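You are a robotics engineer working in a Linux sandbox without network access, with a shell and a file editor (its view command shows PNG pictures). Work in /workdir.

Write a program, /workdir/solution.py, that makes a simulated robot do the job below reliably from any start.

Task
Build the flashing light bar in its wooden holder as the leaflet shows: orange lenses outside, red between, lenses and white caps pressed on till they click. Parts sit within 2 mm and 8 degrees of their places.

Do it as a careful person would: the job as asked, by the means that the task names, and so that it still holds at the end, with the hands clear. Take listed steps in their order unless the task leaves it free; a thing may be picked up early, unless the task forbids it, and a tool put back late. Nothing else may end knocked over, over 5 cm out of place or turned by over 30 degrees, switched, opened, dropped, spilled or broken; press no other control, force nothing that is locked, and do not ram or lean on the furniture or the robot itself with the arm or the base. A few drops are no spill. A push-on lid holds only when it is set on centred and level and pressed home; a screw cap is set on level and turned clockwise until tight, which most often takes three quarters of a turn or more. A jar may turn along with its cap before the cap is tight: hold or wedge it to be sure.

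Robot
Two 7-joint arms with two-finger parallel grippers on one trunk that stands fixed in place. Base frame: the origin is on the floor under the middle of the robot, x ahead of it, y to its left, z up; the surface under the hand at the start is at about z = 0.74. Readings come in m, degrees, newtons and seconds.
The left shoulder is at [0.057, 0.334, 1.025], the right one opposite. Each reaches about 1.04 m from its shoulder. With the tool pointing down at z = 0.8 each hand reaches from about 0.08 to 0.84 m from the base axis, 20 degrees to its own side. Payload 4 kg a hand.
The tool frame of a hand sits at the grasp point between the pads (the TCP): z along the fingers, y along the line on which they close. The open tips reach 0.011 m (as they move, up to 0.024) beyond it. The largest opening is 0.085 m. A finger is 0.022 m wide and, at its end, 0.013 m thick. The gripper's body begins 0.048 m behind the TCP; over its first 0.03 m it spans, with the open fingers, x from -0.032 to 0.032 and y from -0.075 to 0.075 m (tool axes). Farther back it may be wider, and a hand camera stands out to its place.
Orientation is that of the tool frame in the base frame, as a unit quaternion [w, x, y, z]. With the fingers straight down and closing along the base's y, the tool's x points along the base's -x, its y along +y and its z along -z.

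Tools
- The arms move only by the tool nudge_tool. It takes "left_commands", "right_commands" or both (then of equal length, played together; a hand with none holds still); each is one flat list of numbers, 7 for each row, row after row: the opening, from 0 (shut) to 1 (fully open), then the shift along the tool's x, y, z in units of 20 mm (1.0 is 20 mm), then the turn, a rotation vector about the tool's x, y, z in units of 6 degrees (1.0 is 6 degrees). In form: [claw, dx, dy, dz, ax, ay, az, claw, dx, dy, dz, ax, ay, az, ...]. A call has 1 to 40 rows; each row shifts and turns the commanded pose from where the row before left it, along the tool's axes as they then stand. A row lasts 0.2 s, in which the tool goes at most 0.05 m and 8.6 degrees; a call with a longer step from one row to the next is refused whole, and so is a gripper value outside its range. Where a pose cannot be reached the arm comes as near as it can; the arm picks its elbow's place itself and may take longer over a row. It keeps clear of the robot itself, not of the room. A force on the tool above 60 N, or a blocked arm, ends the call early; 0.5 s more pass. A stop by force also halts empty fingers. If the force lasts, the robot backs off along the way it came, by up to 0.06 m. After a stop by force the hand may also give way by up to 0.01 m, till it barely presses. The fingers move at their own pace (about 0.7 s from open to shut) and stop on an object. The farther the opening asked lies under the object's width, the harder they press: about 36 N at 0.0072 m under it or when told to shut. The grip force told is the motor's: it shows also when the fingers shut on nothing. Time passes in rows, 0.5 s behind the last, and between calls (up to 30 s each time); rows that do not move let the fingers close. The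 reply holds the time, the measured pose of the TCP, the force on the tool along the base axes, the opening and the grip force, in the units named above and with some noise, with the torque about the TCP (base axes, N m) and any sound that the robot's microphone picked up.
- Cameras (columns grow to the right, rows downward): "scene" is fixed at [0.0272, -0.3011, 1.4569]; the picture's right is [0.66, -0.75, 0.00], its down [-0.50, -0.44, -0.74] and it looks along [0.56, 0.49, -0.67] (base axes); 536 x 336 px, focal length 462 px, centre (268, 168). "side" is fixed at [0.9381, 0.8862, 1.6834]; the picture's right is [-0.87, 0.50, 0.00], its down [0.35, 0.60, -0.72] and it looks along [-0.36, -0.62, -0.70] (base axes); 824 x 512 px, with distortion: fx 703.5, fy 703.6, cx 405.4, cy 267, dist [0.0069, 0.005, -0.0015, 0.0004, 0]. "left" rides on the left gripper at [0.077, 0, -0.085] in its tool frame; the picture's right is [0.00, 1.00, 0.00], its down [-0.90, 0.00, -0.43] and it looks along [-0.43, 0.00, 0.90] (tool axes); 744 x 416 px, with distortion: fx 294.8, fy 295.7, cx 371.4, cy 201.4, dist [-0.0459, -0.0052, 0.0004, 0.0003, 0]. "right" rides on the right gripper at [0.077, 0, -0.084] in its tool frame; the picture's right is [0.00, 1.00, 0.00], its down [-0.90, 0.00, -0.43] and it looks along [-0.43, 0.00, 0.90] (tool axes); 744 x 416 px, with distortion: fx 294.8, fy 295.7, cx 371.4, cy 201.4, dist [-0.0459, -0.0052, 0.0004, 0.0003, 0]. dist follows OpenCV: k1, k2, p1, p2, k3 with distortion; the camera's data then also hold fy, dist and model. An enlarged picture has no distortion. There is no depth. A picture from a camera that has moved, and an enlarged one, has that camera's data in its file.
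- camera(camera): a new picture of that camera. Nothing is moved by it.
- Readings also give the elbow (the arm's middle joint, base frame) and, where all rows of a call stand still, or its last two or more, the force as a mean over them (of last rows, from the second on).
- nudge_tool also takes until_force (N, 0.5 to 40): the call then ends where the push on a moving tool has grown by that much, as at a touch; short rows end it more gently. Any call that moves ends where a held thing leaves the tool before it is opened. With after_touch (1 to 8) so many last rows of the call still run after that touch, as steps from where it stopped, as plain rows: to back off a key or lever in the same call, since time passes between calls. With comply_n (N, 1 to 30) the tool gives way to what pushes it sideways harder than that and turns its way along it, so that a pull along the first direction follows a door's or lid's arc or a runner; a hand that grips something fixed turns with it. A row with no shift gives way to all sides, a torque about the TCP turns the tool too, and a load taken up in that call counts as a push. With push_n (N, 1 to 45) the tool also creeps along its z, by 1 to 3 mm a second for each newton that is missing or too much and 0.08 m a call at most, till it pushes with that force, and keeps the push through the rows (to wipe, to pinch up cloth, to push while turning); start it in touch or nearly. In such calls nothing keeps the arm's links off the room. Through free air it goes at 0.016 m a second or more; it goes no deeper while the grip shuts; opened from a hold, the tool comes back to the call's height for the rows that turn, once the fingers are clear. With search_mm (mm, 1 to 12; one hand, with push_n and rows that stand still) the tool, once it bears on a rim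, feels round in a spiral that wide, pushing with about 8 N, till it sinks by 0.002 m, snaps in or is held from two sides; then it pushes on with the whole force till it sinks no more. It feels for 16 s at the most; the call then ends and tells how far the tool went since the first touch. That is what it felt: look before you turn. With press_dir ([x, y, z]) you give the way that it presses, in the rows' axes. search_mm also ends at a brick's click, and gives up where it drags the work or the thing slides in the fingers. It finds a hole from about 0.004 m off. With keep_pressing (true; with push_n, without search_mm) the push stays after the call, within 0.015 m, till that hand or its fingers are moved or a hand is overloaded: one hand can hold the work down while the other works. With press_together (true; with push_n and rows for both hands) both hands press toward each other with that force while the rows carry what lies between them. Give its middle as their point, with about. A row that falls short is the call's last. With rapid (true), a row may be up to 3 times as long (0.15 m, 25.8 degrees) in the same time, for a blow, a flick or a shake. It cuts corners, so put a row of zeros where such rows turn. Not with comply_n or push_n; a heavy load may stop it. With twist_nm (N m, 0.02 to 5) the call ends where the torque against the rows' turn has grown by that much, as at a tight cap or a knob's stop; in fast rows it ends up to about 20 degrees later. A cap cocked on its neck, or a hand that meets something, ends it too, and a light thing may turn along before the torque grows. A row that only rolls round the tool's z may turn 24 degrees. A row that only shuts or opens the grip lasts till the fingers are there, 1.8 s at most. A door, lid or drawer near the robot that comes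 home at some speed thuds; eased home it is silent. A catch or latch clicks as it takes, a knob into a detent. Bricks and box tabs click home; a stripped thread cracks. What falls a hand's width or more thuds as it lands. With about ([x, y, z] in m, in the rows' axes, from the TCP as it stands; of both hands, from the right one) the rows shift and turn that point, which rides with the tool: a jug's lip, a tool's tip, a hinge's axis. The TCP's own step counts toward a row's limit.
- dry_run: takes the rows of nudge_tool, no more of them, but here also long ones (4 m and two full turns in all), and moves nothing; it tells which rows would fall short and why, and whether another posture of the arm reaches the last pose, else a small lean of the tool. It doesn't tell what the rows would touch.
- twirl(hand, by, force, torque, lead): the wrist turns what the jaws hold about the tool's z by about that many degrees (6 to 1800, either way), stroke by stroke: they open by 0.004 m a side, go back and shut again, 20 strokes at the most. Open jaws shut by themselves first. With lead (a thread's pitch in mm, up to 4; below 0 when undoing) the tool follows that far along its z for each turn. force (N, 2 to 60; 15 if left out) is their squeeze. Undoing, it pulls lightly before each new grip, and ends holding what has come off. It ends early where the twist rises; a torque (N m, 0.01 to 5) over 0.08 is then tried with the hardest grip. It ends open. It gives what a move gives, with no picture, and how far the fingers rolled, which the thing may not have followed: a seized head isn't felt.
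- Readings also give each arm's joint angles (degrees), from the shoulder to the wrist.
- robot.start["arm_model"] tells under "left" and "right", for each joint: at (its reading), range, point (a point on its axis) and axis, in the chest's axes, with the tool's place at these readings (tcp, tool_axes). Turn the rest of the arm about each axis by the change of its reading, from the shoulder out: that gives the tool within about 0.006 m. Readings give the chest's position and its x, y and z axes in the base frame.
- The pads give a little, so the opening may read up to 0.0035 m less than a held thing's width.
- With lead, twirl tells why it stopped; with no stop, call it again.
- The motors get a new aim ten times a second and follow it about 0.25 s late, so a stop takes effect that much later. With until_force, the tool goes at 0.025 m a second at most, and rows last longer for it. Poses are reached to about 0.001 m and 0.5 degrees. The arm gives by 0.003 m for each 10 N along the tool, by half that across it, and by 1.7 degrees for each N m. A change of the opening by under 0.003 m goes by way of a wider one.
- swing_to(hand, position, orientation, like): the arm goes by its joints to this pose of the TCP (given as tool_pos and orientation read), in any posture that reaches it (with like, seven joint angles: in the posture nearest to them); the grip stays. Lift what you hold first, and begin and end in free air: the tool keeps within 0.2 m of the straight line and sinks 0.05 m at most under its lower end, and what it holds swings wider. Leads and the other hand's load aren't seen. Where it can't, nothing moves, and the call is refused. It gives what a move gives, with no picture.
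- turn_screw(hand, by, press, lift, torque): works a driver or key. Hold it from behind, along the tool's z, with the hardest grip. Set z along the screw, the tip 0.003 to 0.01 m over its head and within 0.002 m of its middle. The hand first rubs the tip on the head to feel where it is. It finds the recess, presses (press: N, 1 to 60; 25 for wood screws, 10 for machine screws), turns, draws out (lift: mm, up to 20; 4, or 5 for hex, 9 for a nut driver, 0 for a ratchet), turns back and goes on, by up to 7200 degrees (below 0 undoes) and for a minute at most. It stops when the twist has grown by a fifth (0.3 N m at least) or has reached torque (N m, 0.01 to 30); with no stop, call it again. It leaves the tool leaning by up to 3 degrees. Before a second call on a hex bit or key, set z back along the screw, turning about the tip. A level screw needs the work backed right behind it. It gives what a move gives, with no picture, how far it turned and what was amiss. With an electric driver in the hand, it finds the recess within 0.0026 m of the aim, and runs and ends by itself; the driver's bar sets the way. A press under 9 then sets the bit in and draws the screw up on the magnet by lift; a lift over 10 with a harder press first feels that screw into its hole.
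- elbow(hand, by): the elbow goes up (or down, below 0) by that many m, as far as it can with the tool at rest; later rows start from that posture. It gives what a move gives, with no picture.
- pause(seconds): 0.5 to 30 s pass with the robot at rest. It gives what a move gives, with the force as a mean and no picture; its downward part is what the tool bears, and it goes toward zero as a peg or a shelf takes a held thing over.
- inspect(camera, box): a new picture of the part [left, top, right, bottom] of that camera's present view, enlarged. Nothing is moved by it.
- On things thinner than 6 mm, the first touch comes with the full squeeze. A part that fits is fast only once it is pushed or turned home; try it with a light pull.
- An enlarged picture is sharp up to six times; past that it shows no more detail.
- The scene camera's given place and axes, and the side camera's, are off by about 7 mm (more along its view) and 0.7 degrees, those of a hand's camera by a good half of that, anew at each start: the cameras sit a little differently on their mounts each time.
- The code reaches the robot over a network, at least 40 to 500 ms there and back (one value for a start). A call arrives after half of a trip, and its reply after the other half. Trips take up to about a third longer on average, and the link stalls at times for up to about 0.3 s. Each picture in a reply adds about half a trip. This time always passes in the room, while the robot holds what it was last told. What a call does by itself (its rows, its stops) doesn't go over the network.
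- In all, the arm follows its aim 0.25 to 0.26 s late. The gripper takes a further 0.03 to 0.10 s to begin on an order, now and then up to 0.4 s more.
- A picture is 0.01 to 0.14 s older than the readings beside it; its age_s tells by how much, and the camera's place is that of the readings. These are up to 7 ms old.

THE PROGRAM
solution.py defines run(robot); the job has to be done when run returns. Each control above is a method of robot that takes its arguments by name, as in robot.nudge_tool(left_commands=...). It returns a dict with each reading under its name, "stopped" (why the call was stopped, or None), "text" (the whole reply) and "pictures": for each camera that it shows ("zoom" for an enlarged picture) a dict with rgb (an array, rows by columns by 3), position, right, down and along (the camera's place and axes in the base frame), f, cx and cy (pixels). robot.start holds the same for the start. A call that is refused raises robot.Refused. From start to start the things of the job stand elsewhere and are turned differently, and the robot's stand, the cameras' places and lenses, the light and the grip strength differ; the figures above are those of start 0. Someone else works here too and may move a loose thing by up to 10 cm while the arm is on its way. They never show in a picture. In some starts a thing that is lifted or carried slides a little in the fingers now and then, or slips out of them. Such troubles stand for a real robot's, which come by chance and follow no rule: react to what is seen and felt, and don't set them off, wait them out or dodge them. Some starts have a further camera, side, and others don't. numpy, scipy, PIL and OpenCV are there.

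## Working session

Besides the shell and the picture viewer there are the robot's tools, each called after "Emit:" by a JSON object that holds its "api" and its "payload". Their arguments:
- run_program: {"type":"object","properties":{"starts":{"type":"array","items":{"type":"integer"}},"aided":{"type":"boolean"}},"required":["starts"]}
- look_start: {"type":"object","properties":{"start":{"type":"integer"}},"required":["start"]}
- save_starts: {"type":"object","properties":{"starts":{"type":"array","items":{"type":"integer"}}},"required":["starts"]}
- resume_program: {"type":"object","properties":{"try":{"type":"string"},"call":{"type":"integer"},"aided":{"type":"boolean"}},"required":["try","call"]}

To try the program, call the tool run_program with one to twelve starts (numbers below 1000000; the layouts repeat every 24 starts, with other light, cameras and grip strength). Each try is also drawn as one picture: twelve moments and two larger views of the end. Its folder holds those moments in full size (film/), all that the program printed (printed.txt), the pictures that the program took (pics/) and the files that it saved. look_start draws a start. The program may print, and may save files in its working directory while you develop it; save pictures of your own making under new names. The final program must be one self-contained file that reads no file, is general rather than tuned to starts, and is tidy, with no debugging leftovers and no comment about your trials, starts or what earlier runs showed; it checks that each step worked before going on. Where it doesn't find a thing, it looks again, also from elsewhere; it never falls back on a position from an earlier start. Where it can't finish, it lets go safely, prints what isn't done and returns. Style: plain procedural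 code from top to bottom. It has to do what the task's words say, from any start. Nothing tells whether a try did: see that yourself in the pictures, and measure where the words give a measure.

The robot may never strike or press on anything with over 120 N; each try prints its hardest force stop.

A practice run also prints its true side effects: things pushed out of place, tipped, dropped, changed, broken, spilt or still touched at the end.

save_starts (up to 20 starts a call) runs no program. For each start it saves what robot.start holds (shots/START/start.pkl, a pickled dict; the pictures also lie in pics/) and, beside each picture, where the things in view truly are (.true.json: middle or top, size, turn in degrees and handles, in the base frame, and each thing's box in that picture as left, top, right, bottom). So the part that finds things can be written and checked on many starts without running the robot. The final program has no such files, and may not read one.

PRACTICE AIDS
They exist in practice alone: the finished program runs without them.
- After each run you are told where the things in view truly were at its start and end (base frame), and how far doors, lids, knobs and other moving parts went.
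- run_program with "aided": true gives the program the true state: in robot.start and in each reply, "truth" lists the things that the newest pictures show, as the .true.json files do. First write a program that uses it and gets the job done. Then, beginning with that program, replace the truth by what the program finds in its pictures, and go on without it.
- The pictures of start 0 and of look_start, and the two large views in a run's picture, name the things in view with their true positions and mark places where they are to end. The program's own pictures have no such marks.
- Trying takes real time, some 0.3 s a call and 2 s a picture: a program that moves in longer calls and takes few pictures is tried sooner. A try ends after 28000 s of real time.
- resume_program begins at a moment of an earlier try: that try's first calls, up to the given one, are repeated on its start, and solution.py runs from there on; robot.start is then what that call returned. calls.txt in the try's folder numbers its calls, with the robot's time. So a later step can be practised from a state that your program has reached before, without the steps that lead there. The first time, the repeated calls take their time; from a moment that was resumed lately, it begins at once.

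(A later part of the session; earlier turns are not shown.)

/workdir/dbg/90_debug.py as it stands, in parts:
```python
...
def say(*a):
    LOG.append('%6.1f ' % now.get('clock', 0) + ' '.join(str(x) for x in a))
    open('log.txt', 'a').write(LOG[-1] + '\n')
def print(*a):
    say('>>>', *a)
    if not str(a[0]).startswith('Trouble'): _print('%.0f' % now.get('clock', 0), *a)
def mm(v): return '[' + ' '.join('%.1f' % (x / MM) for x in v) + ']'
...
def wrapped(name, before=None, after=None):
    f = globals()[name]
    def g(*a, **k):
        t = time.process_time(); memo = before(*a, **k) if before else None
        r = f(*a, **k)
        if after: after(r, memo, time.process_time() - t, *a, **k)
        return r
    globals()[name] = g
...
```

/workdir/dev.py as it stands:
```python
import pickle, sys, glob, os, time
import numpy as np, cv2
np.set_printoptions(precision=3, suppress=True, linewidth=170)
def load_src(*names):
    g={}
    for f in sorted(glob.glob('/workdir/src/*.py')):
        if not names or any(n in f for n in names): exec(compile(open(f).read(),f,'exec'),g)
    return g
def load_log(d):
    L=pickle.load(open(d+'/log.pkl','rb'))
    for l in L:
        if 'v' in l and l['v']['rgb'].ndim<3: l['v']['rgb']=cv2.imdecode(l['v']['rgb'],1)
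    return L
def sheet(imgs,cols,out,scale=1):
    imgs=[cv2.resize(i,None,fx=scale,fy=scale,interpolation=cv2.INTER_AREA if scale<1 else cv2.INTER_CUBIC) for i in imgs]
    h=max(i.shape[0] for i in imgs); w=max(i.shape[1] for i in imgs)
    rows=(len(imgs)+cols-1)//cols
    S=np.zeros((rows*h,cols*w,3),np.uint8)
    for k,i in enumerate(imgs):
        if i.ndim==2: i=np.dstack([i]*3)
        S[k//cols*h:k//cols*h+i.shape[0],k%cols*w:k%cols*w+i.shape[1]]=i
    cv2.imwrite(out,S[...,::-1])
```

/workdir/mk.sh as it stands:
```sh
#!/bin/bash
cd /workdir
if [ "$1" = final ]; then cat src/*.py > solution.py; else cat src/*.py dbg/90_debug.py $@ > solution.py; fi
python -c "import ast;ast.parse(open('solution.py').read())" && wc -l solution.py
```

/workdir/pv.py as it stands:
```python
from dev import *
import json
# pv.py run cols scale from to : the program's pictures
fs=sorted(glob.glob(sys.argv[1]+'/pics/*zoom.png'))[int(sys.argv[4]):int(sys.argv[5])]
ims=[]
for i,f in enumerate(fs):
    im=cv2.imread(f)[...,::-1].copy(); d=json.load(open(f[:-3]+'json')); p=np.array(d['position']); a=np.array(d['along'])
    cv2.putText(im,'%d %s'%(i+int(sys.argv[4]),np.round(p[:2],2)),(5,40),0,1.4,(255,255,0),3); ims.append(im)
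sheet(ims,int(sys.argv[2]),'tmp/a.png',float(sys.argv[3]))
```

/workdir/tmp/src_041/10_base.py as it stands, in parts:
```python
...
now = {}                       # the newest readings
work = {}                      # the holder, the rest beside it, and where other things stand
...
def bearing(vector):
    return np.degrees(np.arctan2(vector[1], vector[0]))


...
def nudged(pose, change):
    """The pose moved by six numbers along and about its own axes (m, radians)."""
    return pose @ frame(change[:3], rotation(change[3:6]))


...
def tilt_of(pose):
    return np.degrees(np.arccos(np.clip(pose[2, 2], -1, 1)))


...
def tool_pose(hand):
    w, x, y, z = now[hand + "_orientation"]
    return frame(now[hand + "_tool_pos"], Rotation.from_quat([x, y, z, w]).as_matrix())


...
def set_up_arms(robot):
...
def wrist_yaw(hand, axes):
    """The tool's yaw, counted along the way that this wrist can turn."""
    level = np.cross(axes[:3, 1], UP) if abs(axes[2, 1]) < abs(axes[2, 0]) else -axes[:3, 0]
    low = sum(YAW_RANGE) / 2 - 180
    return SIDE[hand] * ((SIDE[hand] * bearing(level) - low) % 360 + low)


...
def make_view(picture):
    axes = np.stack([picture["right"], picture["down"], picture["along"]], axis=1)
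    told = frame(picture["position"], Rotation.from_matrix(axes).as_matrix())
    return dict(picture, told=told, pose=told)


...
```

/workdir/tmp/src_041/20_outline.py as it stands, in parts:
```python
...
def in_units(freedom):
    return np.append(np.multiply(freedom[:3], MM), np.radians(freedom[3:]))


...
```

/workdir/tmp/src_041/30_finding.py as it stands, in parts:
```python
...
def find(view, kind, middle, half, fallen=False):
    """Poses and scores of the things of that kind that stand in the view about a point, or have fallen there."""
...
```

Emit:
{"api": "resume_program", "payload": {"try": "041_start240", "call": 127}}

```text
start 240: the program ran to its end; ended at 337 s after 2 calls; force stops 0; side effects: none; picture: runs/042_start240/film.png
truly, at the start (base frame, m): flasher unit middle [0.513, -0.011, 0.743], turned 75.0 degrees; flasher unit middle [0.511, 0.308, 0.743], turned 83.0 degrees; flasher unit middle [0.579, 0.31, 0.743], turned -54.0 degrees; flasher unit middle [0.689, 0.218, 0.743], turned -155.0 degrees; black front cover middle [0.674, 0.064, 0.748], turned 83.0 degrees; white post cap middle [0.519, 0.255, 0.747], turned -63.0 degrees; white post cap middle [0.552, 0.267, 0.747], turned -91.0 degrees; orange lens middle [0.461, -0.085, 0.75], turned -69.0 degrees; red lens middle [0.436, 0.006, 0.75], turned -78.0 degrees; red lens middle [0.638, -0.157, 0.75], turned -104.0 degrees; orange lens middle [0.541, -0.137, 0.75], turned -85.0 degrees; red signal lamp middle [0.44, 0.41, 0.752], turned -89.0 degrees; teal round cell middle [0.5, 0.395, 0.751], turned -90.0 degrees; teal round cell middle [0.55, 0.395, 0.751], turned -90.0 degrees; green signal lamp middle [0.44, 0.46, 0.752], turned -85.0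 degrees; yellow t-shirt middle [0.529, -0.375, 0.778]
truly, at the end (base frame, m): flasher unit middle [0.505, -0.035, 0.743], turned -3.0 degrees; flasher unit middle [0.575, 0.08, 0.757], turned -90.0 degrees; flasher unit middle [0.576, 0.128, 0.757], turned -89.0 degrees; flasher unit middle [0.575, 0.032, 0.757], turned -90.0 degrees; black front cover middle [0.67, 0.009, 0.748], turned 83.0 degrees; white post cap middle [0.519, 0.255, 0.747], turned -63.0 degrees; white post cap middle [0.552, 0.267, 0.747], turned -91.0 degrees; orange lens middle [0.461, -0.085, 0.75], turned -69.0 degrees; red lens middle [0.436, 0.006, 0.75], turned -78.0 degrees; red lens middle [0.638, -0.157, 0.75], turned -104.0 degrees; orange lens middle [0.541, -0.137, 0.75], turned -85.0 degrees; red signal lamp middle [0.44, 0.41, 0.752], turned -89.0 degrees; yellow t-shirt middle [0.529, -0.375, 0.778]; green signal lamp middle [0.44, 0.46, 0.752], turned -85.0 degrees; blue relay middle [0.447, 0.512, 0.758], turned -95.0 degrees; teal round cell middle [0.5, 0.395, 0.751], turned -90.0 degrees
clock: 331.4
left_tool_pos: [0.6187, -0.0173, 0.8103]
left_orientation: [-0.002, 0.708, -0.706, -0.002]
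left_ft_force: [-1.1, -0.2, -0.6]
left_wrist_torque: [-0.02, 0.04, -0.01]
left_grip_width: 0.0172
left_grip_force: 0.0
left_joint angles: [27.6, 61.1, -11.7, 50.4, 11.2, 69.6, 52.4]
left_elbow: [0.389, 0.163, 1.2307]
right_tool_pos: [0.4193, -0.4151, 1.0048]
right_orientation: [0.003, 0.5, 0.866, 0.0]
right_ft_force: [-0.3, 0.3, -0.1]
right_wrist_torque: [0.0, -0.01, 0.0]
right_grip_width: 0.0852
right_grip_force: 0.1
right_joint angles: [-35.9, 12.7, -27.3, 101.7, 6.4, 66.8, 126.7]
right_elbow: [0.1308, -0.3903, 1.4391]
left joints allow a turn about the tool's z of: [140.0, -250.0]
chest position: [0.0001, 0.0001, 1.0248]
chest axes: [[1.0, 0.0, 0.0], [0.0, 1.0, 0.0], [0.0, 0.0, 1.0]]
stops so far: 1
yaw 90.16208000793551 lean 0.32416163715151924
clock: 335.5
left_tool_pos: [0.4177, 0.4146, 1.005]
left_orientation: [-0.003, -0.501, 0.865, -0.001]
left_ft_force: [0.8, 0.1, -0.2]
left_wrist_torque: [0.0, -0.01, 0.0]
left_grip_width: 0.0132
left_grip_force: 0.1
left_joint angles: [-29.7, 12.0, -19.5, 101.7, 4.1, 67.2, 128.8]
left_elbow: [0.1327, 0.3777, 1.439]
right_tool_pos: [0.4194, -0.4151, 1.0047]
right_orientation: [0.003, 0.5, 0.866, 0.0]
right_ft_force: [0.4, -0.2, -0.6]
right_wrist_torque: [0.01, 0.04, 0.01]
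right_grip_width: 0.0852
right_grip_force: 0.0
right_joint angles: [-35.8, 12.7, -27.3, 101.7, 6.4, 66.8, 126.7]
right_elbow: [0.1308, -0.3903, 1.4391]
left joints allow a turn about the tool's z of: [50.0, -310.0]
chest position: [0.0001, 0.0001, 1.0248]
chest axes: [[1.0, 0.0001, 0.0], [-0.0001, 1.0, 0.0], [0.0, 0.0, 1.0]]
stops so far: 1
clock: 336.9
left_tool_pos: [0.4167, 0.4136, 1.0044]
left_orientation: [-0.002, -0.501, 0.865, 0.0]
left_ft_force: [-0.3, -0.1, -0.5]
left_wrist_torque: [-0.02, 0.02, 0.0]
left_grip_width: 0.0132
left_grip_force: 0.0
left_joint angles: [-32.6, 12.3, -23.3, 101.8, 5.1, 67.2, 127.6]
left_elbow: [0.1302, 0.3809, 1.4419]
right_tool_pos: [0.4194, -0.4151, 1.0048]
right_orientation: [0.003, 0.5, 0.866, 0.0]
right_ft_force: [0.9, 0.3, 0.0]
right_wrist_torque: [0.01, 0.05, 0.01]
right_grip_width: 0.0852
right_grip_force: 0.0
right_joint angles: [-35.9, 12.7, -27.3, 101.7, 6.4, 66.8, 126.7]
right_elbow: [0.1308, -0.3903, 1.4391]
chest position: [0.0001, 0.0001, 1.0248]
chest axes: [[1.0, 0.0, 0.0], [0.0, 1.0, 0.0], [0.0, 0.0, 1.0]]
stops so far: 1
```

```bash
cd /workdir && cat > solution.py <<'EOF'
def run(robot):
    print(robot.start["stopped"])
    print("\n".join(l for l in robot.start["text"].split("\n") if not l.startswith(("right", "chest"))))
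EOF
cat runs/042_start240/calls.txt | sed -n '105,130p' | tr '\n' ';'; ls runs/042_start240
```

```text
105 278.4 s nudge_tool;106 279.7 s nudge_tool;107 285.2 s nudge_tool;108 285.6 s inspect;109 289.5 s nudge_tool;110 291.6 s nudge_tool;111 293.4 s nudge_tool;112 294.9 s nudge_tool;113 296.4 s nudge_tool;114 302.5 s nudge_tool;115 304.5 s nudge_tool;116 305.9 s nudge_tool;117 306.8 s nudge_tool;118 312.6 s nudge_tool;119 316.6 s nudge_tool;120 317.0 s inspect;121 320.4 s nudge_tool;122 321.8 s nudge_tool;123 323.0 s nudge_tool;124 324.1 s nudge_tool;125 325.6 s nudge_tool;126 327.1 s nudge_tool;127 331.4 s nudge_tool;128 335.5 s nudge_tool;129 336.9 s swing_to;calls.txt
film
film.png
printed.txt
solution.py
```

Emit:
{"api": "resume_program", "payload": {"try": "041_start240", "call": 132}}

```text
start 240: the program ran to its end; ended at 349 s after 0 calls; force stops 0; side effects: none; picture: runs/043_start240/film.png
truly, at the start (base frame, m): flasher unit middle [0.513, -0.011, 0.743], turned 75.0 degrees; flasher unit middle [0.511, 0.308, 0.743], turned 83.0 degrees; flasher unit middle [0.579, 0.31, 0.743], turned -54.0 degrees; flasher unit middle [0.689, 0.218, 0.743], turned -155.0 degrees; black front cover middle [0.674, 0.064, 0.748], turned 83.0 degrees; white post cap middle [0.519, 0.255, 0.747], turned -63.0 degrees; white post cap middle [0.552, 0.267, 0.747], turned -91.0 degrees; orange lens middle [0.461, -0.085, 0.75], turned -69.0 degrees; red lens middle [0.436, 0.006, 0.75], turned -78.0 degrees; red lens middle [0.638, -0.157, 0.75], turned -104.0 degrees; orange lens middle [0.541, -0.137, 0.75], turned -85.0 degrees; red signal lamp middle [0.44, 0.41, 0.752], turned -89.0 degrees; teal round cell middle [0.5, 0.395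, 0.751], turned -90.0 degrees; teal round cell middle [0.55, 0.395, 0.751], turned -90.0 degrees; green signal lamp middle [0.44, 0.46, 0.752], turned -85.0 degrees; yellow t-shirt middle [0.529, -0.375, 0.778]
truly, at the end (base frame, m): flasher unit middle [0.505, -0.035, 0.743], turned -3.0 degrees; flasher unit middle [0.575, 0.08, 0.757], turned -90.0 degrees; flasher unit middle [0.576, 0.128, 0.757], turned -89.0 degrees; flasher unit middle [0.575, 0.032, 0.757], turned -90.0 degrees; black front cover middle [0.67, 0.009, 0.748], turned 83.0 degrees; white post cap middle [0.519, 0.255, 0.747], turned -63.0 degrees; white post cap middle [0.552, 0.267, 0.747], turned -91.0 degrees; orange lens middle [0.461, -0.085, 0.75], turned -69.0 degrees; red lens middle [0.436, 0.006, 0.75], turned -78.0 degrees; red lens middle [0.638, -0.157, 0.75], turned -104.0 degrees; orange lens middle [0.541, -0.137, 0.75], turned -85.0 degrees; yellow t-shirt middle [0.529, -0.375, 0.778]; leaflet middle [0.884, 0.61, 0.873], turned -90.0 degrees; black thumb nut middle [0.705, 0.41, 0.747], turned -90.0 degrees; spacer sleeve middle [0.63, 0.405, 0.756], turned -90.0 degrees; grey basket middle [0.62, -0.38, 0.77], turned -90.0 degrees
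None
clock: 348.5
left_tool_pos: [0.7018, 0.4875, 1.0546]
left_orientation: [0.014, -0.267, 0.964, 0.0]
left_ft_force: [-1.1, -0.3, -0.4]
left_wrist_torque: [-0.01, 0.04, -0.01]
left_grip_width: 0.0172
left_grip_force: 0.0
left_joint angles: [-14.0, 62.3, -15.8, 1.1, 15.7, 115.0, 162.7]
left_elbow: [0.42, 0.424, 1.2227]
left hand out of reach, approached as far as the arm can: row 1 (row 1: joint 4, 6 at its end (1 is at the shoulder); short by 0.011 m and 2.0 degrees)
left joints allow a turn about the tool's z of: [10.0, -330.0]
stops so far: 1
```

```bash
cd /workdir && sed -n '112,135p' runs/043_start240/calls.txt | tr '\n' ';'; echo; python - <<'EOF'
import json,glob,numpy as np
for f in sorted(glob.glob('runs/041_start240/pics/*_zoom.json'))[22:31]:
    d=json.load(open(f)); print(f[-13:], {k:(np.round(v,3).tolist() if k in('position','along') else v) for k,v in d.items() if k in('position','along','clock','age_s','time')})
EOF
python pv.py runs/041_start240 3 0.6 23 29
```

```text
112 304.7 s nudge_tool;113 306.2 s nudge_tool;114 312.3 s nudge_tool;115 314.3 s nudge_tool;116 315.7 s nudge_tool;117 316.8 s nudge_tool;118 322.6 s nudge_tool;119 327.0 s nudge_tool;120 327.4 s inspect;121 330.3 s nudge_tool;122 332.6 s nudge_tool;123 334.3 s nudge_tool;124 335.4 s nudge_tool;125 337.3 s nudge_tool;126 338.8 s nudge_tool;127 331.4 s nudge_tool;128 335.2 s nudge_tool;129 337.6 s nudge_tool;130 339.1 s pause;131 342.7 s nudge_tool;132 348.5 s nudge_tool;
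108_zoom.json {'position': [0.574, -0.046, 0.88], 'along': [0.01, 0.433, -0.901], 'age_s': 0.029}
120_zoom.json {'position': [0.585, -0.034, 0.927], 'along': [-0.418, 0.117, -0.901], 'age_s': 0.044}
133_zoom.json {'position': [0.524, -0.115, 0.928], 'along': [-0.378, -0.211, -0.901], 'age_s': 0.017}
147_zoom.json {'position': [0.574, -0.032, 0.93], 'along': [-0.425, -0.002, -0.905], 'age_s': 0.018}
209_zoom.json {'position': [0.481, 0.074, 0.938], 'along': [0.608, -0.096, -0.788], 'age_s': 0.036}
211_zoom.json {'position': [0.669, -0.122, 0.929], 'along': [-0.429, 0.022, -0.903], 'age_s': 0.03}
219_zoom.json {'position': [0.573, -0.095, 0.881], 'along': [0.005, 0.43, -0.903], 'age_s': 0.025}
226_zoom.json {'position': [0.484, 0.077, 0.936], 'along': [0.614, -0.102, -0.783], 'age_s': 0.02}
229_zoom.json {'position': [0.744, -0.002, 0.935], 'along': [-0.427, 0.06, -0.902], 'age_s': 0.03}
```

View /workdir/tmp/a.png

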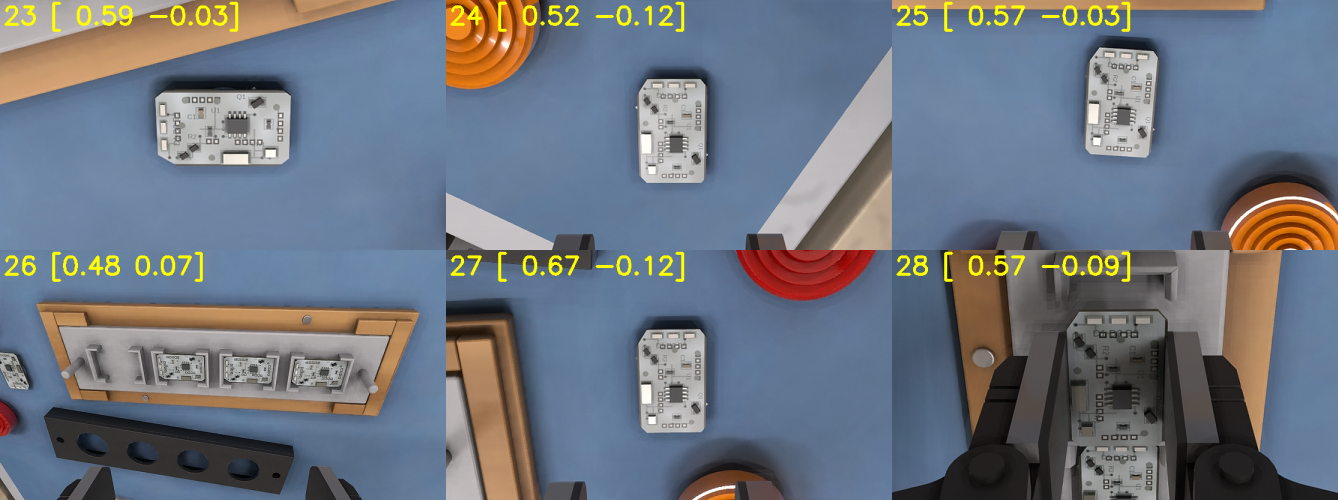

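```bash
cd /workdir && cat > dbg/x10.py <<'EOF'

def _play10(r, m, t, robot, hand, poses, **k):
    extra = [l for l in now['text'].split('\n') if 'reach' in l or 'short' in l]
    say('    call', hand, len(poses), 'at', mm(tool_pose(hand)[:3, 3]), 'yaw %.0f lean %.0f' % (wrist_yaw(hand, tool_pose(hand)), 180 - tilt_of(tool_pose(hand))), 'J', now[hand + '_joint angles'], 'E', now[hand + '_elbow'], extra, now['stopped'] if 'until_force' not in k else '')
wrapped('play', None, _play10)
STEPS = STEPS[:1]
TRIES = 30
EOF
./mk.sh dbg/x10.py
```

```text
1679 solution.py
```

Emit:
{"api": "run_program", "payload": {"starts": [240,240,264], "aided": true}}

```text
start 240: the program ran to its end; ended at 299 s after 111 calls; force stops 0; side effects: none; picture: runs/044_start240/film.png
truly, at the start (base frame, m): flasher unit middle [0.513, -0.011, 0.743], turned 75.0 degrees; flasher unit middle [0.511, 0.308, 0.743], turned 83.0 degrees; flasher unit middle [0.579, 0.31, 0.743], turned -54.0 degrees; flasher unit middle [0.689, 0.218, 0.743], turned -155.0 degrees; black front cover middle [0.674, 0.064, 0.748], turned 83.0 degrees; white post cap middle [0.519, 0.255, 0.747], turned -63.0 degrees; white post cap middle [0.552, 0.267, 0.747], turned -91.0 degrees; orange lens middle [0.461, -0.085, 0.75], turned -69.0 degrees; red lens middle [0.436, 0.006, 0.75], turned -78.0 degrees; red lens middle [0.638, -0.157, 0.75], turned -104.0 degrees; orange lens middle [0.541, -0.137, 0.75], turned -85.0 degrees; red signal lamp middle [0.44, 0.41, 0.752], turned -89.0 degrees; teal round cell middle [0.5, 0.395, 0.751], turned -90.0 degrees; teal round cell middle [0.55, 0.395, 0.751], turned -90.0 degrees; green signal lamp middle [0.44, 0.46, 0.752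], turned -85.0 degrees; yellow t-shirt middle [0.529, -0.375, 0.778]
truly, at the end (base frame, m): flasher unit middle [0.576, -0.016, 0.757], turned -90.0 degrees; flasher unit middle [0.575, 0.079, 0.757], turned -90.0 degrees; flasher unit middle [0.575, 0.128, 0.757], turned -90.0 degrees; flasher unit middle [0.576, 0.032, 0.757], turned -90.0 degrees; black front cover middle [0.674, 0.064, 0.748], turned 83.0 degrees; white post cap middle [0.519, 0.255, 0.747], turned -63.0 degrees; white post cap middle [0.552, 0.267, 0.747], turned -91.0 degrees; orange lens middle [0.461, -0.085, 0.75], turned -69.0 degrees; red lens middle [0.436, 0.006, 0.75], turned -78.0 degrees; red lens middle [0.638, -0.157, 0.75], turned -104.0 degrees; orange lens middle [0.541, -0.137, 0.75], turned -85.0 degrees; grey back plate middle [0.575, 0.056, 0.763], turned -90.0 degrees; yellow t-shirt middle [0.529, -0.375, 0.778]; spacer sleeve middle [0.63, 0.358, 0.756], turned -90.0 degrees; grey basket middle [0.62, -0.38, 0.77], turned -90.0 degrees; teal round cell middle [0.55, 0.395, 0.751], turned -90.0 degrees
294 The light bar is built.
298 verdict GOOD

start 264: the program ran to its end; ended at 315 s after 137 calls; force stops 0; side effects: none; picture: runs/044_start264/film.png
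truly, at the start (base frame, m): flasher unit middle [0.513, -0.011, 0.743], turned 75.0 degrees; flasher unit middle [0.511, 0.308, 0.743], turned 83.0 degrees; flasher unit middle [0.579, 0.31, 0.743], turned -54.0 degrees; flasher unit middle [0.689, 0.218, 0.743], turned -155.0 degrees; black front cover middle [0.674, 0.064, 0.748], turned 83.0 degrees; white post cap middle [0.519, 0.255, 0.747], turned -63.0 degrees; white post cap middle [0.552, 0.267, 0.747], turned -91.0 degrees; orange lens middle [0.461, -0.085, 0.75], turned -69.0 degrees; red lens middle [0.436, 0.006, 0.75], turned -78.0 degrees; red lens middle [0.638, -0.157, 0.75], turned -104.0 degrees; orange lens middle [0.541, -0.137, 0.75], turned -85.0 degrees; teal round cell middle [0.5, 0.395, 0.751], turned -90.0 degrees; red signal lamp middle [0.44, 0.41, 0.752], turned -89.0 degrees; teal round cell middle [0.55, 0.395, 0.751], turned -90.0 degrees; yellow t-shirt middle [0.529, -0.375, 0.778]; spacer sleeve middle [0.63, 0.358, 0.756], turned -90.0 degrees
truly, at the end (base frame, m): flasher unit middle [0.575, 0.032, 0.757], turned -90.0 degrees; flasher unit middle [0.576, 0.079, 0.757], turned -90.0 degrees; flasher unit middle [0.576, 0.128, 0.757], turned -90.0 degrees; flasher unit middle [0.575, -0.017, 0.757], turned -90.0 degrees; black front cover middle [0.674, 0.064, 0.748], turned 83.0 degrees; white post cap middle [0.519, 0.255, 0.747], turned -63.0 degrees; white post cap middle [0.552, 0.267, 0.747], turned -91.0 degrees; orange lens middle [0.461, -0.085, 0.75], turned -69.0 degrees; red lens middle [0.436, 0.006, 0.75], turned -78.0 degrees; red lens middle [0.638, -0.157, 0.75], turned -104.0 degrees; orange lens middle [0.541, -0.137, 0.75], turned -85.0 degrees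; grey back plate middle [0.575, 0.056, 0.763], turned -90.0 degrees; yellow t-shirt middle [0.529, -0.375, 0.778]; spacer sleeve middle [0.63, 0.358, 0.756], turned -90.0 degrees; grey basket middle [0.62, -0.38, 0.77], turned -90.0 degrees; teal round cell middle [0.55, 0.395, 0.751], turned -90.0 degrees
311 The light bar is built.
314 verdict GOOD
```

```bash
cd /workdir && for r in 044_start240 044_start264; do echo == $r; grep ">>>" runs/$r/log.txt; grep "  call \|TAKE\|FIT\|carry" runs/$r/log.txt | awk '$1>195' | grep -v "call [a-z]* [1-5] at" | sed 's/  */ /g; s/ \[\] None//' | cut -c1-200; done
```

```text
== 044_start240
 293.9 >>> The light bar is built.
 298.1 >>> verdict GOOD
 200.5 call left 7 at [689.6 217.8 776.7] yaw 25 lean 0 J [-6.3, 66.9, -43.5, 57.9, 42.8, 69.1, 123.0] E [0.4425, 0.3789, 1.1955] [] 
 205.9 FIT flasher 0.024
 205.9 carry 55 to [-0.0 -24.1 56.1] yaw 90 lean 0
 209.7 call left 14 at [575.9 28.9 795.5] yaw 90 lean 0 J [16.4, 56.8, -29.4, 69.7, 28.4, 60.5, 41.4] E [0.399, 0.2352, 1.2561]
 215.4 call left 11 at [575.3 31.9 778.0] yaw 90 lean 0 J [16.2, 57.9, -29.0, 71.0, 29.0, 58.2, 41.5] E [0.4015, 0.2364, 1.252] [] 
 224.9 call left 16 at [513.8 -11.5 843.7] yaw 165 lean 0 J [29.9, 46.5, -13.1, 76.1, 11.1, 58.5, -29.5] E [0.3248, 0.1846, 1.3183]
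 224.9 TAKE flasher left
 231.4 call left 7 at [513.9 -10.4 774.0] yaw 165 lean 0 J [30.4, 52.1, -11.8, 79.0, 12.1, 50.0, -30.2] E [0.3512, 0.168, 1.2846] [] 
 235.9 carry 52 to [-110.0 -206.0 23.4] yaw 90 lean 0
 243.3 call left 16 at [464.7 -152.5 780.5] yaw 90 lean 0 J [38.3, 61.5, -27.7, 61.0, 27.2, 63.4, 24.7] E [0.3515, 0.1076, 1.2269]
 254.3 call left 17 at [466.8 -150.3 843.5] yaw 180 lean 0 J [45.6, 54.3, -9.4, 58.5, 8.0, 67.8, -53.8] E [0.3029, 0.0872, 1.2693]
 254.3 TAKE flasher left
 259.9 call left 6 at [467.4 -149.8 777.5] yaw 180 lean 0 J [45.0, 59.0, -10.1, 61.6, 9.8, 60.2, -54.8] E [0.3188, 0.0771, 1.2411] [] 
 265.2 FIT flasher 0.07200000000000001
 265.2 carry 71 to [-0.1 -72.5 56.1] yaw 90 lean 0
 269.5 call left 17 at [576.7 -17.2 797.0] yaw 90 lean 0 J [20.6, 60.0, -31.1, 62.5, 29.5, 64.7, 39.4] E [0.4017, 0.2088, 1.2379]
 275.3 call left 11 at [576.0 -16.6 778.0] yaw 90 lean 0 J [20.7, 61.2, -30.4, 63.5, 29.9, 62.5, 38.5] E [0.4052, 0.2082, 1.2305] [] 
 284.4 call left 19 at [577.0 67.6 868.3] yaw -1 lean 14 J [-2.1, 48.8, -52.1, 88.8, 51.1, 51.9, 115.4] E [0.3749, 0.3501, 1.3052]
 291.3 call left 12 at [414.3 413.4 1005.0] yaw 60 lean 0 J [-58.8, 19.0, -58.9, 101.6, 17.1, 69.1, 114.6] E [0.1229, 0.4477, 1.4259]
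 298.1 call left 16 at [539.6 82.3 889.6] yaw -1 lean 20 J [6.2, 32.8, -30.6, 102.7, 32.7, 32.1, 124.7] E [0.2858, 0.3114, 1.3787]
== 044_start264
 185.1 >>> Trouble: the flasher sits askew in the fingers
 310.6 >>> The light bar is built.
 314.4 >>> verdict GOOD
 202.2 call left 21 at [578.1 69.2 868.9] yaw -1 lean 14 J [-1.4, 47.7, -49.8, 88.8, 48.8, 50.6, 117.0] E [0.3686, 0.3457, 1.3112]
 208.0 call left 12 at [415.6 413.4 1010.5] yaw 60 lean 0 J [-55.0, 17.2, -53.2, 100.6, 14.3, 69.8, 117.8] E [0.1193, 0.4333, 1.4265]
 214.1 call right 15 at [608.8 -113.2 847.4] yaw -75 lean 0 J [8.2, 51.3, -27.4, 69.6, 23.4, 64.3, 67.7] E [0.3845, -0.2908, 1.2892]
 214.1 TAKE flasher right
 218.9 call right 6 at [607.1 -112.8 776.8] yaw -76 lean 0 J [9.0, 56.4, -25.2, 73.0, 25.3, 55.9, 65.5] E [0.4053, -0.2828, 1.2593] [] 
 224.5 FIT flasher 0.07200000000000001
 224.5 carry 72 to [-0.0 -73.0 55.6] yaw -90 lean 0
 226.7 call right 8 at [575.1 -19.3 796.7] yaw -90 lean 0 J [20.7, 55.6, -21.7, 68.8, 20.8, 59.3, 45.3] E [0.3846, -0.2132, 1.2636]
 231.0 call right 11 at [574.1 -17.8 778.0] yaw -90 lean 0 J [21.0, 57.0, -21.3, 69.7, 21.3, 57.1, 45.2] E [0.3885, -0.2118, 1.2563] [] 
 239.8 call right 19 at [510.0 -12.5 845.6] yaw -195 lean 0 J [36.9, 43.6, 3.3, 80.0, -2.8, 56.8, -47.9] E [0.2977, -0.1594, 1.3265]
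 239.8 TAKE flasher right
 245.7 call right 7 at [510.3 -13.1 776.5] yaw -196 lean 0 J [36.8, 49.5, 3.2, 83.0, -3.4, 47.9, -47.9] E [0.322, -0.1438, 1.2985] [] 
 249.4 carry 71 to [105.3 -158.0 23.2] yaw -180 lean 0
 255.7 call right 10 at [680.6 -101.2 780.5] yaw -181 lean 0 J [20.0, 62.8, -0.2, 51.1, 0.1, 66.2, -20.6] E [0.4116, -0.2068, 1.2188]
 266.1 call right 17 at [682.4 -104.1 845.5] yaw -91 lean 0 J [13.9, 60.3, -17.7, 46.4, 15.8, 75.2, 62.0] E [0.4158, -0.2497, 1.2387]
 266.1 TAKE flasher right
 271.3 call right 7 at [680.0 -102.7 774.3] yaw -91 lean 0 J [13.8, 64.2, -16.9, 51.7, 16.7, 65.9, 60.8] E [0.4287, -0.2445, 1.2107] [] 
 276.7 FIT flasher 0.024
 276.7 carry 56 to [-0.0 -23.8 55.8] yaw -270 lean 0
 283.1 call right 29 at [573.0 30.3 793.9] yaw -270 lean 0 J [45.3, 57.7, 23.1, 63.0, -21.6, 63.1, -111.9] E [0.3155, -0.0794, 1.2458]
 286.8 call right 10 at [575.7 31.5 786.2] yaw -270 lean 1 J [44.6, 59.0, 22.7, 61.7, -22.1, 63.5, -112.0] E [0.3201, -0.0811, 1.2402] [] 
 289.6 call right 11 at [575.7 31.7 778.1] yaw -270 lean 0 J [45.1, 59.4, 22.9, 62.6, -22.0, 61.9, -112.2] E [0.3221, -0.0761, 1.2363] [] 
 299.0 call right 30 at [419.8 -416.2 1002.3] yaw -60 lean 0 J [-25.3, 12.0, -13.8, 101.9, 2.7, 66.6, 130.6] E [0.1346, -0.3742, 1.4371]
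 304.1 call left 16 at [575.1 66.8 872.3] yaw -1 lean 14 J [6.6, 41.8, -33.8, 89.1, 32.6, 44.1, 127.9] E [0.3354, 0.3044, 1.3418]
 309.7 call left 12 at [416.1 414.8 1004.8] yaw 60 lean 1 J [-36.6, 12.2, -27.8, 102.4, 6.2, 66.4, 126.7] E [0.1206, 0.3871, 1.4367]
 314.4 call left 16 at [539.4 84.6 892.7] yaw -1 lean 20 J [5.2, 32.5, -31.6, 102.9, 33.1, 32.1, 124.5] E [0.2801, 0.3152, 1.3807]
```

```bash
cd /workdir && cat > solution.py <<'EOF'
def run(robot):
    print(robot.start["stopped"])
    print("\n".join(l for l in robot.start["text"].split("\n") if not l.startswith(("right", "chest"))))
EOF
```

```text
(no output)
```

Emit:
{"api": "resume_program", "payload": {"try": "041_start240", "call": 118}}

```text
start 240: the program ran to its end; ended at 313 s after 0 calls; force stops 0; side effects: none; picture: runs/045_start240/film.png
truly, at the start (base frame, m): flasher unit middle [0.513, -0.011, 0.743], turned 75.0 degrees; flasher unit middle [0.511, 0.308, 0.743], turned 83.0 degrees; flasher unit middle [0.579, 0.31, 0.743], turned -54.0 degrees; flasher unit middle [0.689, 0.218, 0.743], turned -155.0 degrees; black front cover middle [0.674, 0.064, 0.748], turned 83.0 degrees; white post cap middle [0.519, 0.255, 0.747], turned -63.0 degrees; white post cap middle [0.552, 0.267, 0.747], turned -91.0 degrees; orange lens middle [0.461, -0.085, 0.75], turned -69.0 degrees; red lens middle [0.436, 0.006, 0.75], turned -78.0 degrees; red lens middle [0.638, -0.157, 0.75], turned -104.0 degrees; orange lens middle [0.541, -0.137, 0.75], turned -85.0 degrees; red signal lamp middle [0.44, 0.41, 0.752], turned -89.0 degrees; teal round cell middle [0.5, 0.395, 0.751], turned -90.0 degrees; teal round cell middle [0.55, 0.395, 0.751], turned -90.0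 degrees; green signal lamp middle [0.44, 0.46, 0.752], turned -85.0 degrees; yellow t-shirt middle [0.529, -0.375, 0.778]
truly, at the end (base frame, m): flasher unit middle [0.505, -0.035, 0.743], turned -3.0 degrees; flasher unit middle [0.575, 0.08, 0.757], turned -90.0 degrees; flasher unit middle [0.576, 0.127, 0.757], turned -89.0 degrees; flasher unit middle [0.575, 0.031, 0.757], turned -90.0 degrees; black front cover middle [0.67, 0.009, 0.748], turned 83.0 degrees; white post cap middle [0.519, 0.255, 0.747], turned -63.0 degrees; white post cap middle [0.552, 0.267, 0.747], turned -91.0 degrees; orange lens middle [0.461, -0.085, 0.75], turned -69.0 degrees; red lens middle [0.436, 0.006, 0.75], turned -78.0 degrees; red lens middle [0.638, -0.157, 0.75], turned -104.0 degrees; orange lens middle [0.541, -0.137, 0.75], turned -85.0 degrees; grey back plate middle [0.575, 0.055, 0.763], turned -90.0 degrees; yellow t-shirt middle [0.529, -0.375, 0.778]; grey basket middle [0.62, -0.38, 0.77], turned -90.0 degrees; blue t-shirt middle [0.72, -0.384, 0.778]; spacer sleeve middle [0.63, 0.358, 0.756], turned -90.0 degrees
stopped in row 2 (left hand): the arm was blocked (arm near the robot's body); the commanded pose is now the measured one
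clock: 312.6
left_tool_pos: [0.4794, -0.0336, 0.7825]
left_orientation: [0.0, 0.923, 0.0, 0.384]
left_ft_force: [-1.0, -0.2, -0.5]
left_wrist_torque: [-0.02, 0.04, -0.01]
left_grip_width: 0.0304
left_grip_force: 0.0
left_joint angles: [93.8, 60.3, 50.1, 114.2, -7.0, -1.2, -63.4]
left_elbow: [0.044, -0.039, 1.2297]
left joints allow a turn about the tool's z of: [130.0, -190.0]
stops so far: 1
stopped in row 2 (left hand): the arm was blocked (arm near the robot's body); the commanded pose is now the measured one
```

Emit:
{"api": "resume_program", "payload": {"try": "041_start240", "call": 117}}

```text
start 240: the program ran to its end; ended at 307 s after 0 calls; force stops 0; side effects: none; picture: runs/046_start240/film.png
truly, at the start (base frame, m): flasher unit middle [0.513, -0.011, 0.743], turned 75.0 degrees; flasher unit middle [0.511, 0.308, 0.743], turned 83.0 degrees; flasher unit middle [0.579, 0.31, 0.743], turned -54.0 degrees; flasher unit middle [0.689, 0.218, 0.743], turned -155.0 degrees; black front cover middle [0.674, 0.064, 0.748], turned 83.0 degrees; white post cap middle [0.519, 0.255, 0.747], turned -63.0 degrees; white post cap middle [0.552, 0.267, 0.747], turned -91.0 degrees; orange lens middle [0.461, -0.085, 0.75], turned -69.0 degrees; red lens middle [0.436, 0.006, 0.75], turned -78.0 degrees; red lens middle [0.638, -0.157, 0.75], turned -104.0 degrees; orange lens middle [0.541, -0.137, 0.75], turned -85.0 degrees; red signal lamp middle [0.44, 0.41, 0.752], turned -89.0 degrees; teal round cell middle [0.5, 0.395, 0.751], turned -90.0 degrees; teal round cell middle [0.55, 0.395, 0.751], turned -90.0 degrees; green signal lamp middle [0.44, 0.46, 0.752], turned -85.0 degrees; yellow t-shirt middle [0.529, -0.375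, 0.778]
truly, at the end (base frame, m): flasher unit middle [0.505, -0.035, 0.743], turned -3.0 degrees; flasher unit middle [0.575, 0.08, 0.757], turned -90.0 degrees; flasher unit middle [0.576, 0.127, 0.757], turned -89.0 degrees; flasher unit middle [0.575, 0.031, 0.757], turned -90.0 degrees; black front cover middle [0.67, 0.009, 0.748], turned 83.0 degrees; white post cap middle [0.519, 0.255, 0.747], turned -63.0 degrees; white post cap middle [0.552, 0.267, 0.747], turned -91.0 degrees; orange lens middle [0.461, -0.085, 0.75], turned -69.0 degrees; red lens middle [0.436, 0.006, 0.75], turned -78.0 degrees; red lens middle [0.638, -0.157, 0.75], turned -104.0 degrees; orange lens middle [0.541, -0.137, 0.75], turned -85.0 degrees; grey back plate middle [0.575, 0.055, 0.763], turned -90.0 degrees; yellow t-shirt middle [0.529, -0.375, 0.778]; grey basket middle [0.62, -0.38, 0.77], turned -90.0 degrees; blue t-shirt middle [0.72, -0.384, 0.778]; spacer sleeve middle [0.63, 0.358, 0.756], turned -90.0 degrees
None
clock: 306.8
left_tool_pos: [0.4796, -0.0331, 0.7822]
left_orientation: [0.0, 0.923, 0.0, 0.384]
left_ft_force: [-1.1, -0.1, -0.3]
left_wrist_torque: [-0.03, 0.04, -0.01]
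left_grip_width: 0.0304
left_grip_force: 0.0
left_joint angles: [94.3, 60.9, 51.1, 114.2, 33.6, -1.6, -104.2]
left_elbow: [0.041, -0.041, 1.2257]
left joints allow a turn about the tool's z of: [110.0, -190.0]
```

```bash
cd /workdir && cat pv.py; cat dev.py | head -60; cat t23.py
```

```text
from dev import *
import json
# pv.py run cols scale from to : the program's pictures
fs=sorted(glob.glob(sys.argv[1]+'/pics/*zoom.png'))[int(sys.argv[4]):int(sys.argv[5])]
ims=[]
for i,f in enumerate(fs):
    im=cv2.imread(f)[...,::-1].copy(); d=json.load(open(f[:-3]+'json')); p=np.array(d['position']); a=np.array(d['along'])
    cv2.putText(im,'%d %s'%(i+int(sys.argv[4]),np.round(p[:2],2)),(5,40),0,1.4,(255,255,0),3); ims.append(im)
sheet(ims,int(sys.argv[2]),'tmp/a.png',float(sys.argv[3]))
import pickle, sys, glob, os, time
import numpy as np, cv2
np.set_printoptions(precision=3, suppress=True, linewidth=170)
def load_src(*names):
    g={}
    for f in sorted(glob.glob('/workdir/src/*.py')):
        if not names or any(n in f for n in names): exec(compile(open(f).read(),f,'exec'),g)
    return g
def load_log(d):
    L=pickle.load(open(d+'/log.pkl','rb'))
    for l in L:
        if 'v' in l and l['v']['rgb'].ndim<3: l['v']['rgb']=cv2.imdecode(l['v']['rgb'],1)
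    return L
def sheet(imgs,cols,out,scale=1):
    imgs=[cv2.resize(i,None,fx=scale,fy=scale,interpolation=cv2.INTER_AREA if scale<1 else cv2.INTER_CUBIC) for i in imgs]
    h=max(i.shape[0] for i in imgs); w=max(i.shape[1] for i in imgs)
    rows=(len(imgs)+cols-1)//cols
    S=np.zeros((rows*h,cols*w,3),np.uint8)
    for k,i in enumerate(imgs):
        if i.ndim==2: i=np.dstack([i]*3)
        S[k//cols*h:k//cols*h+i.shape[0],k%cols*w:k%cols*w+i.shape[1]]=i
    cv2.imwrite(out,S[...,::-1])
# planner-only Monte Carlo over shuffled layouts
from dev import *
from multiprocessing import Pool
g=load_src(); globals().update(g)
class R: start=pickle.load(open('shots/2/start.pkl','rb'))
set_up_arms(R)
W=pickle.load(open('runs/032_start130/work.pkl','rb'))
BOX={'flasher':(-.175,.18,-.2,.305),'cover':(.07,.165,-.14,.07),'cap':(-.08,.18,.07,.25),'lens':(-.155,.1,-.23,0)}
def layout(k):
    rng=np.random.default_rng(k)
    h=np.array([rng.choice([.625,.675,.675,.675,.575]),rng.choice([-.095,-.045,.005,.055,.105]),.74])
    work.clear(); work.update(holder=frame(h,turn(UP,-90)),bare=W['bare'],rests=[(frame(h+[-.11,.115,0],turn(UP,-90)),1)],unseen=[]); parts.clear()
    for name in ['cover','orange lens','orange lens','red lens','red lens','cap','cap']+['flasher']*4:
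        kind=name.split()[-1]
        while True:
            b=BOX[kind]; p=np.array([rng.uniform(*b[:2]),rng.uniform(*b[2:]),0])
            if rng.random()<.25: p+=heading(rng.uniform(0,360))*rng.uniform(.03,.1)
            pose=frame(h+p,turn(UP,90+rng.uniform(-28,28) if kind=='cover' else rng.uniform(0,360)))
            S=apply(pose,SURFACES[kind])[::3]-h
            if S[:,0].max()>.2 or S[:,0].min()<-.19 or S[:,1].min()<-.27 or S[:,1].max()>.32: continue
            if covered(obstacles(),6*MM)[cells(S+h)].any(): continue
            break
        parts.append(dict(kind=kind,name=name,pose=pose,failed=[],laid=[],score=1))
    return h
def put(hand,pose):
    q=Rotation.from_matrix(pose[:3,:3]).as_quat(); now[hand+'_tool_pos']=pose[:3,3]; now[hand+'_orientation']=[q[3],*q[:3]]
    arms[hand]['parked']=False; arms[other_hand(hand)]['parked']=True
def one(k):
    h=layout(k); log=[]
    steps=[[{"name":n,"place":frame([x*MM,0,z*MM]),"part":None} for n,x,z in s] for s in STEPS]
    for si,step in enumerate(steps):
        if si==0 and k%int(sys.argv[3]):
            for seat,p in zip(step,[p for p in parts if p['kind']=='flasher']): p.update(seat=seat,pose=work['holder']@seat['place'])
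            continue
        for n in range(len(step)*2+6):
            seats=[s for s in step if not s['part']]
            if not seats: break
            wanted=[p for p in loose_parts() if any(s['name']==p['name'] for s in seats)]
            plans=[p for p in (plan_grip(p,seats) for p in wanted) if p]
            if not plans:
                p=wanted[0]
                try: hand,pose,way=plan_wipe(p,seats)
                except Trouble: return k,h,'UNREACH',log+[(p['name'],p['pose'][:2,3].round(3))]
                log.append('W'+p['kind'][:2]); p['pose']=shifted(p['pose'],way*.9); continue
            plan=min(plans,key=lambda p:p['cost']); p=plan['part']; put(plan['hand'],above(plan['pose'],20))
            if plan['seat']: p.update(seat=plan['seat'],pose=plan['goal']); plan['seat']['part']=p; continue
            load=dict(part=p,grip=np.linalg.inv(plan['pose'])@plan['lies'],width=plan['width'],wide=plan['wide']); load['taken at']=plan['pose']
            pose=plan_set_down(plan['hand'],load,seats); p['laid'].append(pose)
            log.append('S'+p['kind'][:2]+('!' if pose is plan['pose'] else '')); p['pose']=laid_flat(p['kind'],pose@load['grip'])
        else: return k,h,'LOOP',log+[(p['name'],p['pose'][:2,3].round(3),round(bearing(p['pose'][:,0])))]
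    return k,h,'ok',log
if __name__=='__main__':
    with Pool(2) as P: Rr=P.map(one,range(int(sys.argv[1]),int(sys.argv[2])),1)
    print(sum(r[2]=='ok' for r in Rr),'of',len(Rr))
    for r in Rr:
        if r[2]!='ok' or any('!' in x for x in r[3]) or r[3].count('Sco')>1: print(*r)
```

Emit:
{"api": "resume_program", "payload": {"try": "041_start240", "call": 112}}

```text
start 240: the program ran to its end; ended at 295 s after 0 calls; force stops 0; side effects: bar module1 is still touched; picture: runs/047_start240/film.png
truly, at the start (base frame, m): flasher unit middle [0.513, -0.011, 0.743], turned 75.0 degrees; flasher unit middle [0.511, 0.308, 0.743], turned 83.0 degrees; flasher unit middle [0.579, 0.31, 0.743], turned -54.0 degrees; flasher unit middle [0.689, 0.218, 0.743], turned -155.0 degrees; black front cover middle [0.674, 0.064, 0.748], turned 83.0 degrees; white post cap middle [0.519, 0.255, 0.747], turned -63.0 degrees; white post cap middle [0.552, 0.267, 0.747], turned -91.0 degrees; orange lens middle [0.461, -0.085, 0.75], turned -69.0 degrees; red lens middle [0.436, 0.006, 0.75], turned -78.0 degrees; red lens middle [0.638, -0.157, 0.75], turned -104.0 degrees; orange lens middle [0.541, -0.137, 0.75], turned -85.0 degrees; red signal lamp middle [0.44, 0.41, 0.752], turned -89.0 degrees; teal round cell middle [0.5, 0.395, 0.751], turned -90.0 degrees; teal round cell middle [0.55, 0.395, 0.751], turned -90.0 degrees; green signal lamp middle [0.44, 0.46, 0.752], turned -85.0 degrees; yellow t-shirt middle [0.529, -0.375, 0.778]
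truly, at the end (base frame, m): flasher unit middle [0.456, -0.153, 0.743], turned 29.0 degrees; flasher unit middle [0.575, 0.08, 0.757], turned -90.0 degrees; flasher unit middle [0.576, 0.127, 0.757], turned -89.0 degrees; flasher unit middle [0.575, 0.031, 0.757], turned -90.0 degrees; black front cover middle [0.67, 0.009, 0.748], turned 83.0 degrees; white post cap middle [0.519, 0.255, 0.747], turned -63.0 degrees; white post cap middle [0.552, 0.267, 0.747], turned -91.0 degrees; orange lens middle [0.461, -0.085, 0.75], turned -69.0 degrees; red lens middle [0.436, 0.006, 0.75], turned -78.0 degrees; red lens middle [0.638, -0.157, 0.75], turned -104.0 degrees; orange lens middle [0.541, -0.137, 0.75], turned -85.0 degrees; yellow t-shirt middle [0.529, -0.375, 0.778]; grey back plate middle [0.575, 0.055, 0.763], turned -90.0 degrees; grey basket middle [0.62, -0.38, 0.77], turned -90.0 degrees; blue t-shirt middle [0.72, -0.384, 0.778]
None
clock: 294.9
left_tool_pos: [0.4601, -0.151, 0.7665]
left_orientation: [0.003, 0.967, 0.254, 0.0]
left_ft_force: [-1.1, -0.2, -0.4]
left_mean force: [-0.13, 0.27, -0.03]
left_wrist_torque: [0.0, 0.01, 0.01]
left_grip_width: 0.0207
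left_grip_force: 10.6
left_joint angles: [49.5, 58.6, -1.2, 63.8, 1.1, 57.4, -80.2]
left_elbow: [0.2953, 0.0617, 1.2438]
left joints allow a turn about the tool's z of: [290.0, -120.0]
```

```bash
cd /workdir && cat > t29.py <<'EOF'
from dev import *
import json
g=load_src(); globals().update(g)
class R: start=pickle.load(open('shots/2/start.pkl','rb'))
set_up_arms(R)
W=pickle.load(open('runs/044_start240/work.pkl','rb')); work.update(W); work['unseen']=[]
def lv(f):
    d=json.load(open(f+'.json')); d['rgb']=cv2.imread(f+'.png')[...,::-1].copy(); return make_view(d)
v=lv('runs/041_start240/pics/133_zoom')
for c in ([.456,-.153],[.45,-.15],[.465,-.152],[.44,-.16],[.47,-.16]):
  for fallen in (False,True):
    m=np.array([*c,.74])
    print(c,fallen,[(p[:3,3].round(4),round(bearing(p[:,0])),round(tilt_of(p)),round(q,2)) for p,q in find(v,'flasher',m,[.025]*2,fallen)])
EOF
python t29.py
```

```text
[0.456, -0.153] False [(array([ 0.452, -0.152,  0.732]), 30, 2, np.float64(0.86))]
[0.456, -0.153] True [(array([ 0.452, -0.152,  0.732]), 30, 2, np.float64(0.86))]
[0.45, -0.15] False [(array([ 0.452, -0.152,  0.732]), 30, 2, np.float64(0.86))]
[0.45, -0.15] True [(array([ 0.452, -0.152,  0.732]), 30, 2, np.float64(0.86))]
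[0.465, -0.152] False [(array([ 0.452, -0.152,  0.732]), 30, 2, np.float64(0.86))]
[0.465, -0.152] True [(array([ 0.452, -0.152,  0.732]), 30, 2, np.float64(0.86))]
[0.44, -0.16] False [(array([ 0.452, -0.152,  0.732]), 30, 2, np.float64(0.86))]
[0.44, -0.16] True [(array([ 0.452, -0.152,  0.732]), 30, 2, np.float64(0.86))]
[0.47, -0.16] False [(array([ 0.452, -0.152,  0.732]), 30, 2, np.float64(0.86))]
[0.47, -0.16] True [(array([ 0.452, -0.152,  0.732]), 30, 2, np.float64(0.86))]
```

```bash
cd /workdir && cat >> t29.py <<'EOF'
L=load_log('runs/044_start240')
l=[l for l in L if l['hand']=='left' and l['tag']=='look_again'][-1]; print(l['v']['pose'][:3,3], l['v']['told'][:3,3])
D=np.linalg.inv(l['v']['told'])@l['v']['pose']; T=np.linalg.inv(l['v']['told'])@l['v']['tool']
rng=np.random.default_rng(0)
for k in range(30):
    v=lv('runs/041_start240/pics/133_zoom'); v.update(pose=nudged(v['told']@D,in_units(rng.normal(size=6)*[1,1,1,.2,.2,.2])),tool=v['told']@T,opening=.03)
    m=np.array([.456,-.153,.74])+[*rng.normal(size=2)*.002,0]
    F=find(v,'flasher',m,[.025]*2,False)
    print([(p[:3,3].round(4),round(bearing(p[:,0])),round(tilt_of(p)),round(float(q),2)) for p,q in F])
EOF
python t29.py | tail -31
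```

```text
[ 0.545 -0.152  0.934] [ 0.543 -0.151  0.928]
[(array([ 0.453, -0.153,  0.74 ]), 30, 46, 0.73)]
[(array([ 0.453, -0.15 ,  0.741]), 30, 46, 0.73)]
[(array([ 0.454, -0.152,  0.74 ]), 30, 46, 0.73)]
[(array([ 0.453, -0.153,  0.742]), 30, 46, 0.74)]
[(array([ 0.453, -0.152,  0.741]), 30, 46, 0.73)]
[(array([ 0.452, -0.152,  0.74 ]), 30, 46, 0.73)]
[(array([ 0.454, -0.154,  0.739]), 30, 2, 0.86)]
[(array([ 0.455, -0.152,  0.74 ]), 30, 2, 0.86)]
[(array([ 0.454, -0.153,  0.739]), 31, 46, 0.73)]
[(array([ 0.453, -0.154,  0.739]), 30, 46, 0.73)]
[(array([ 0.453, -0.152,  0.741]), 30, 46, 0.73)]
[(array([ 0.452, -0.152,  0.741]), 30, 46, 0.74)]
[(array([ 0.454, -0.153,  0.742]), 30, 46, 0.74)]
[(array([ 0.455, -0.151,  0.741]), 30, 46, 0.73)]
[(array([ 0.455, -0.153,  0.738]), 30, 2, 0.86)]
[(array([ 0.454, -0.153,  0.739]), 30, 2, 0.86)]
[(array([ 0.455, -0.152,  0.741]), 30, 46, 0.73)]
[(array([ 0.457, -0.152,  0.74 ]), 30, 1, 0.86)]
[(array([ 0.456, -0.151,  0.74 ]), 29, 1, 0.86)]
[(array([ 0.453, -0.152,  0.741]), 30, 46, 0.73)]
[(array([ 0.454, -0.154,  0.741]), 30, 46, 0.73)]
[(array([ 0.453, -0.155,  0.74 ]), 30, 46, 0.73)]
[(array([ 0.454, -0.15 ,  0.74 ]), 30, 2, 0.86)]
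[(array([ 0.454, -0.152,  0.741]), 30, 46, 0.73)]
[(array([ 0.454, -0.152,  0.74 ]), 30, 46, 0.73)]
[(array([ 0.457, -0.151,  0.739]), 30, 1, 0.86)]
[(array([ 0.455, -0.15 ,  0.738]), 29, 1, 0.86)]
[(array([ 0.456, -0.151,  0.74 ]), 31, 46, 0.73)]
[(array([ 0.451, -0.153,  0.74 ]), 31, 46, 0.73)]
[(array([ 0.454, -0.152,  0.74 ]), 30, 2, 0.86)]
```

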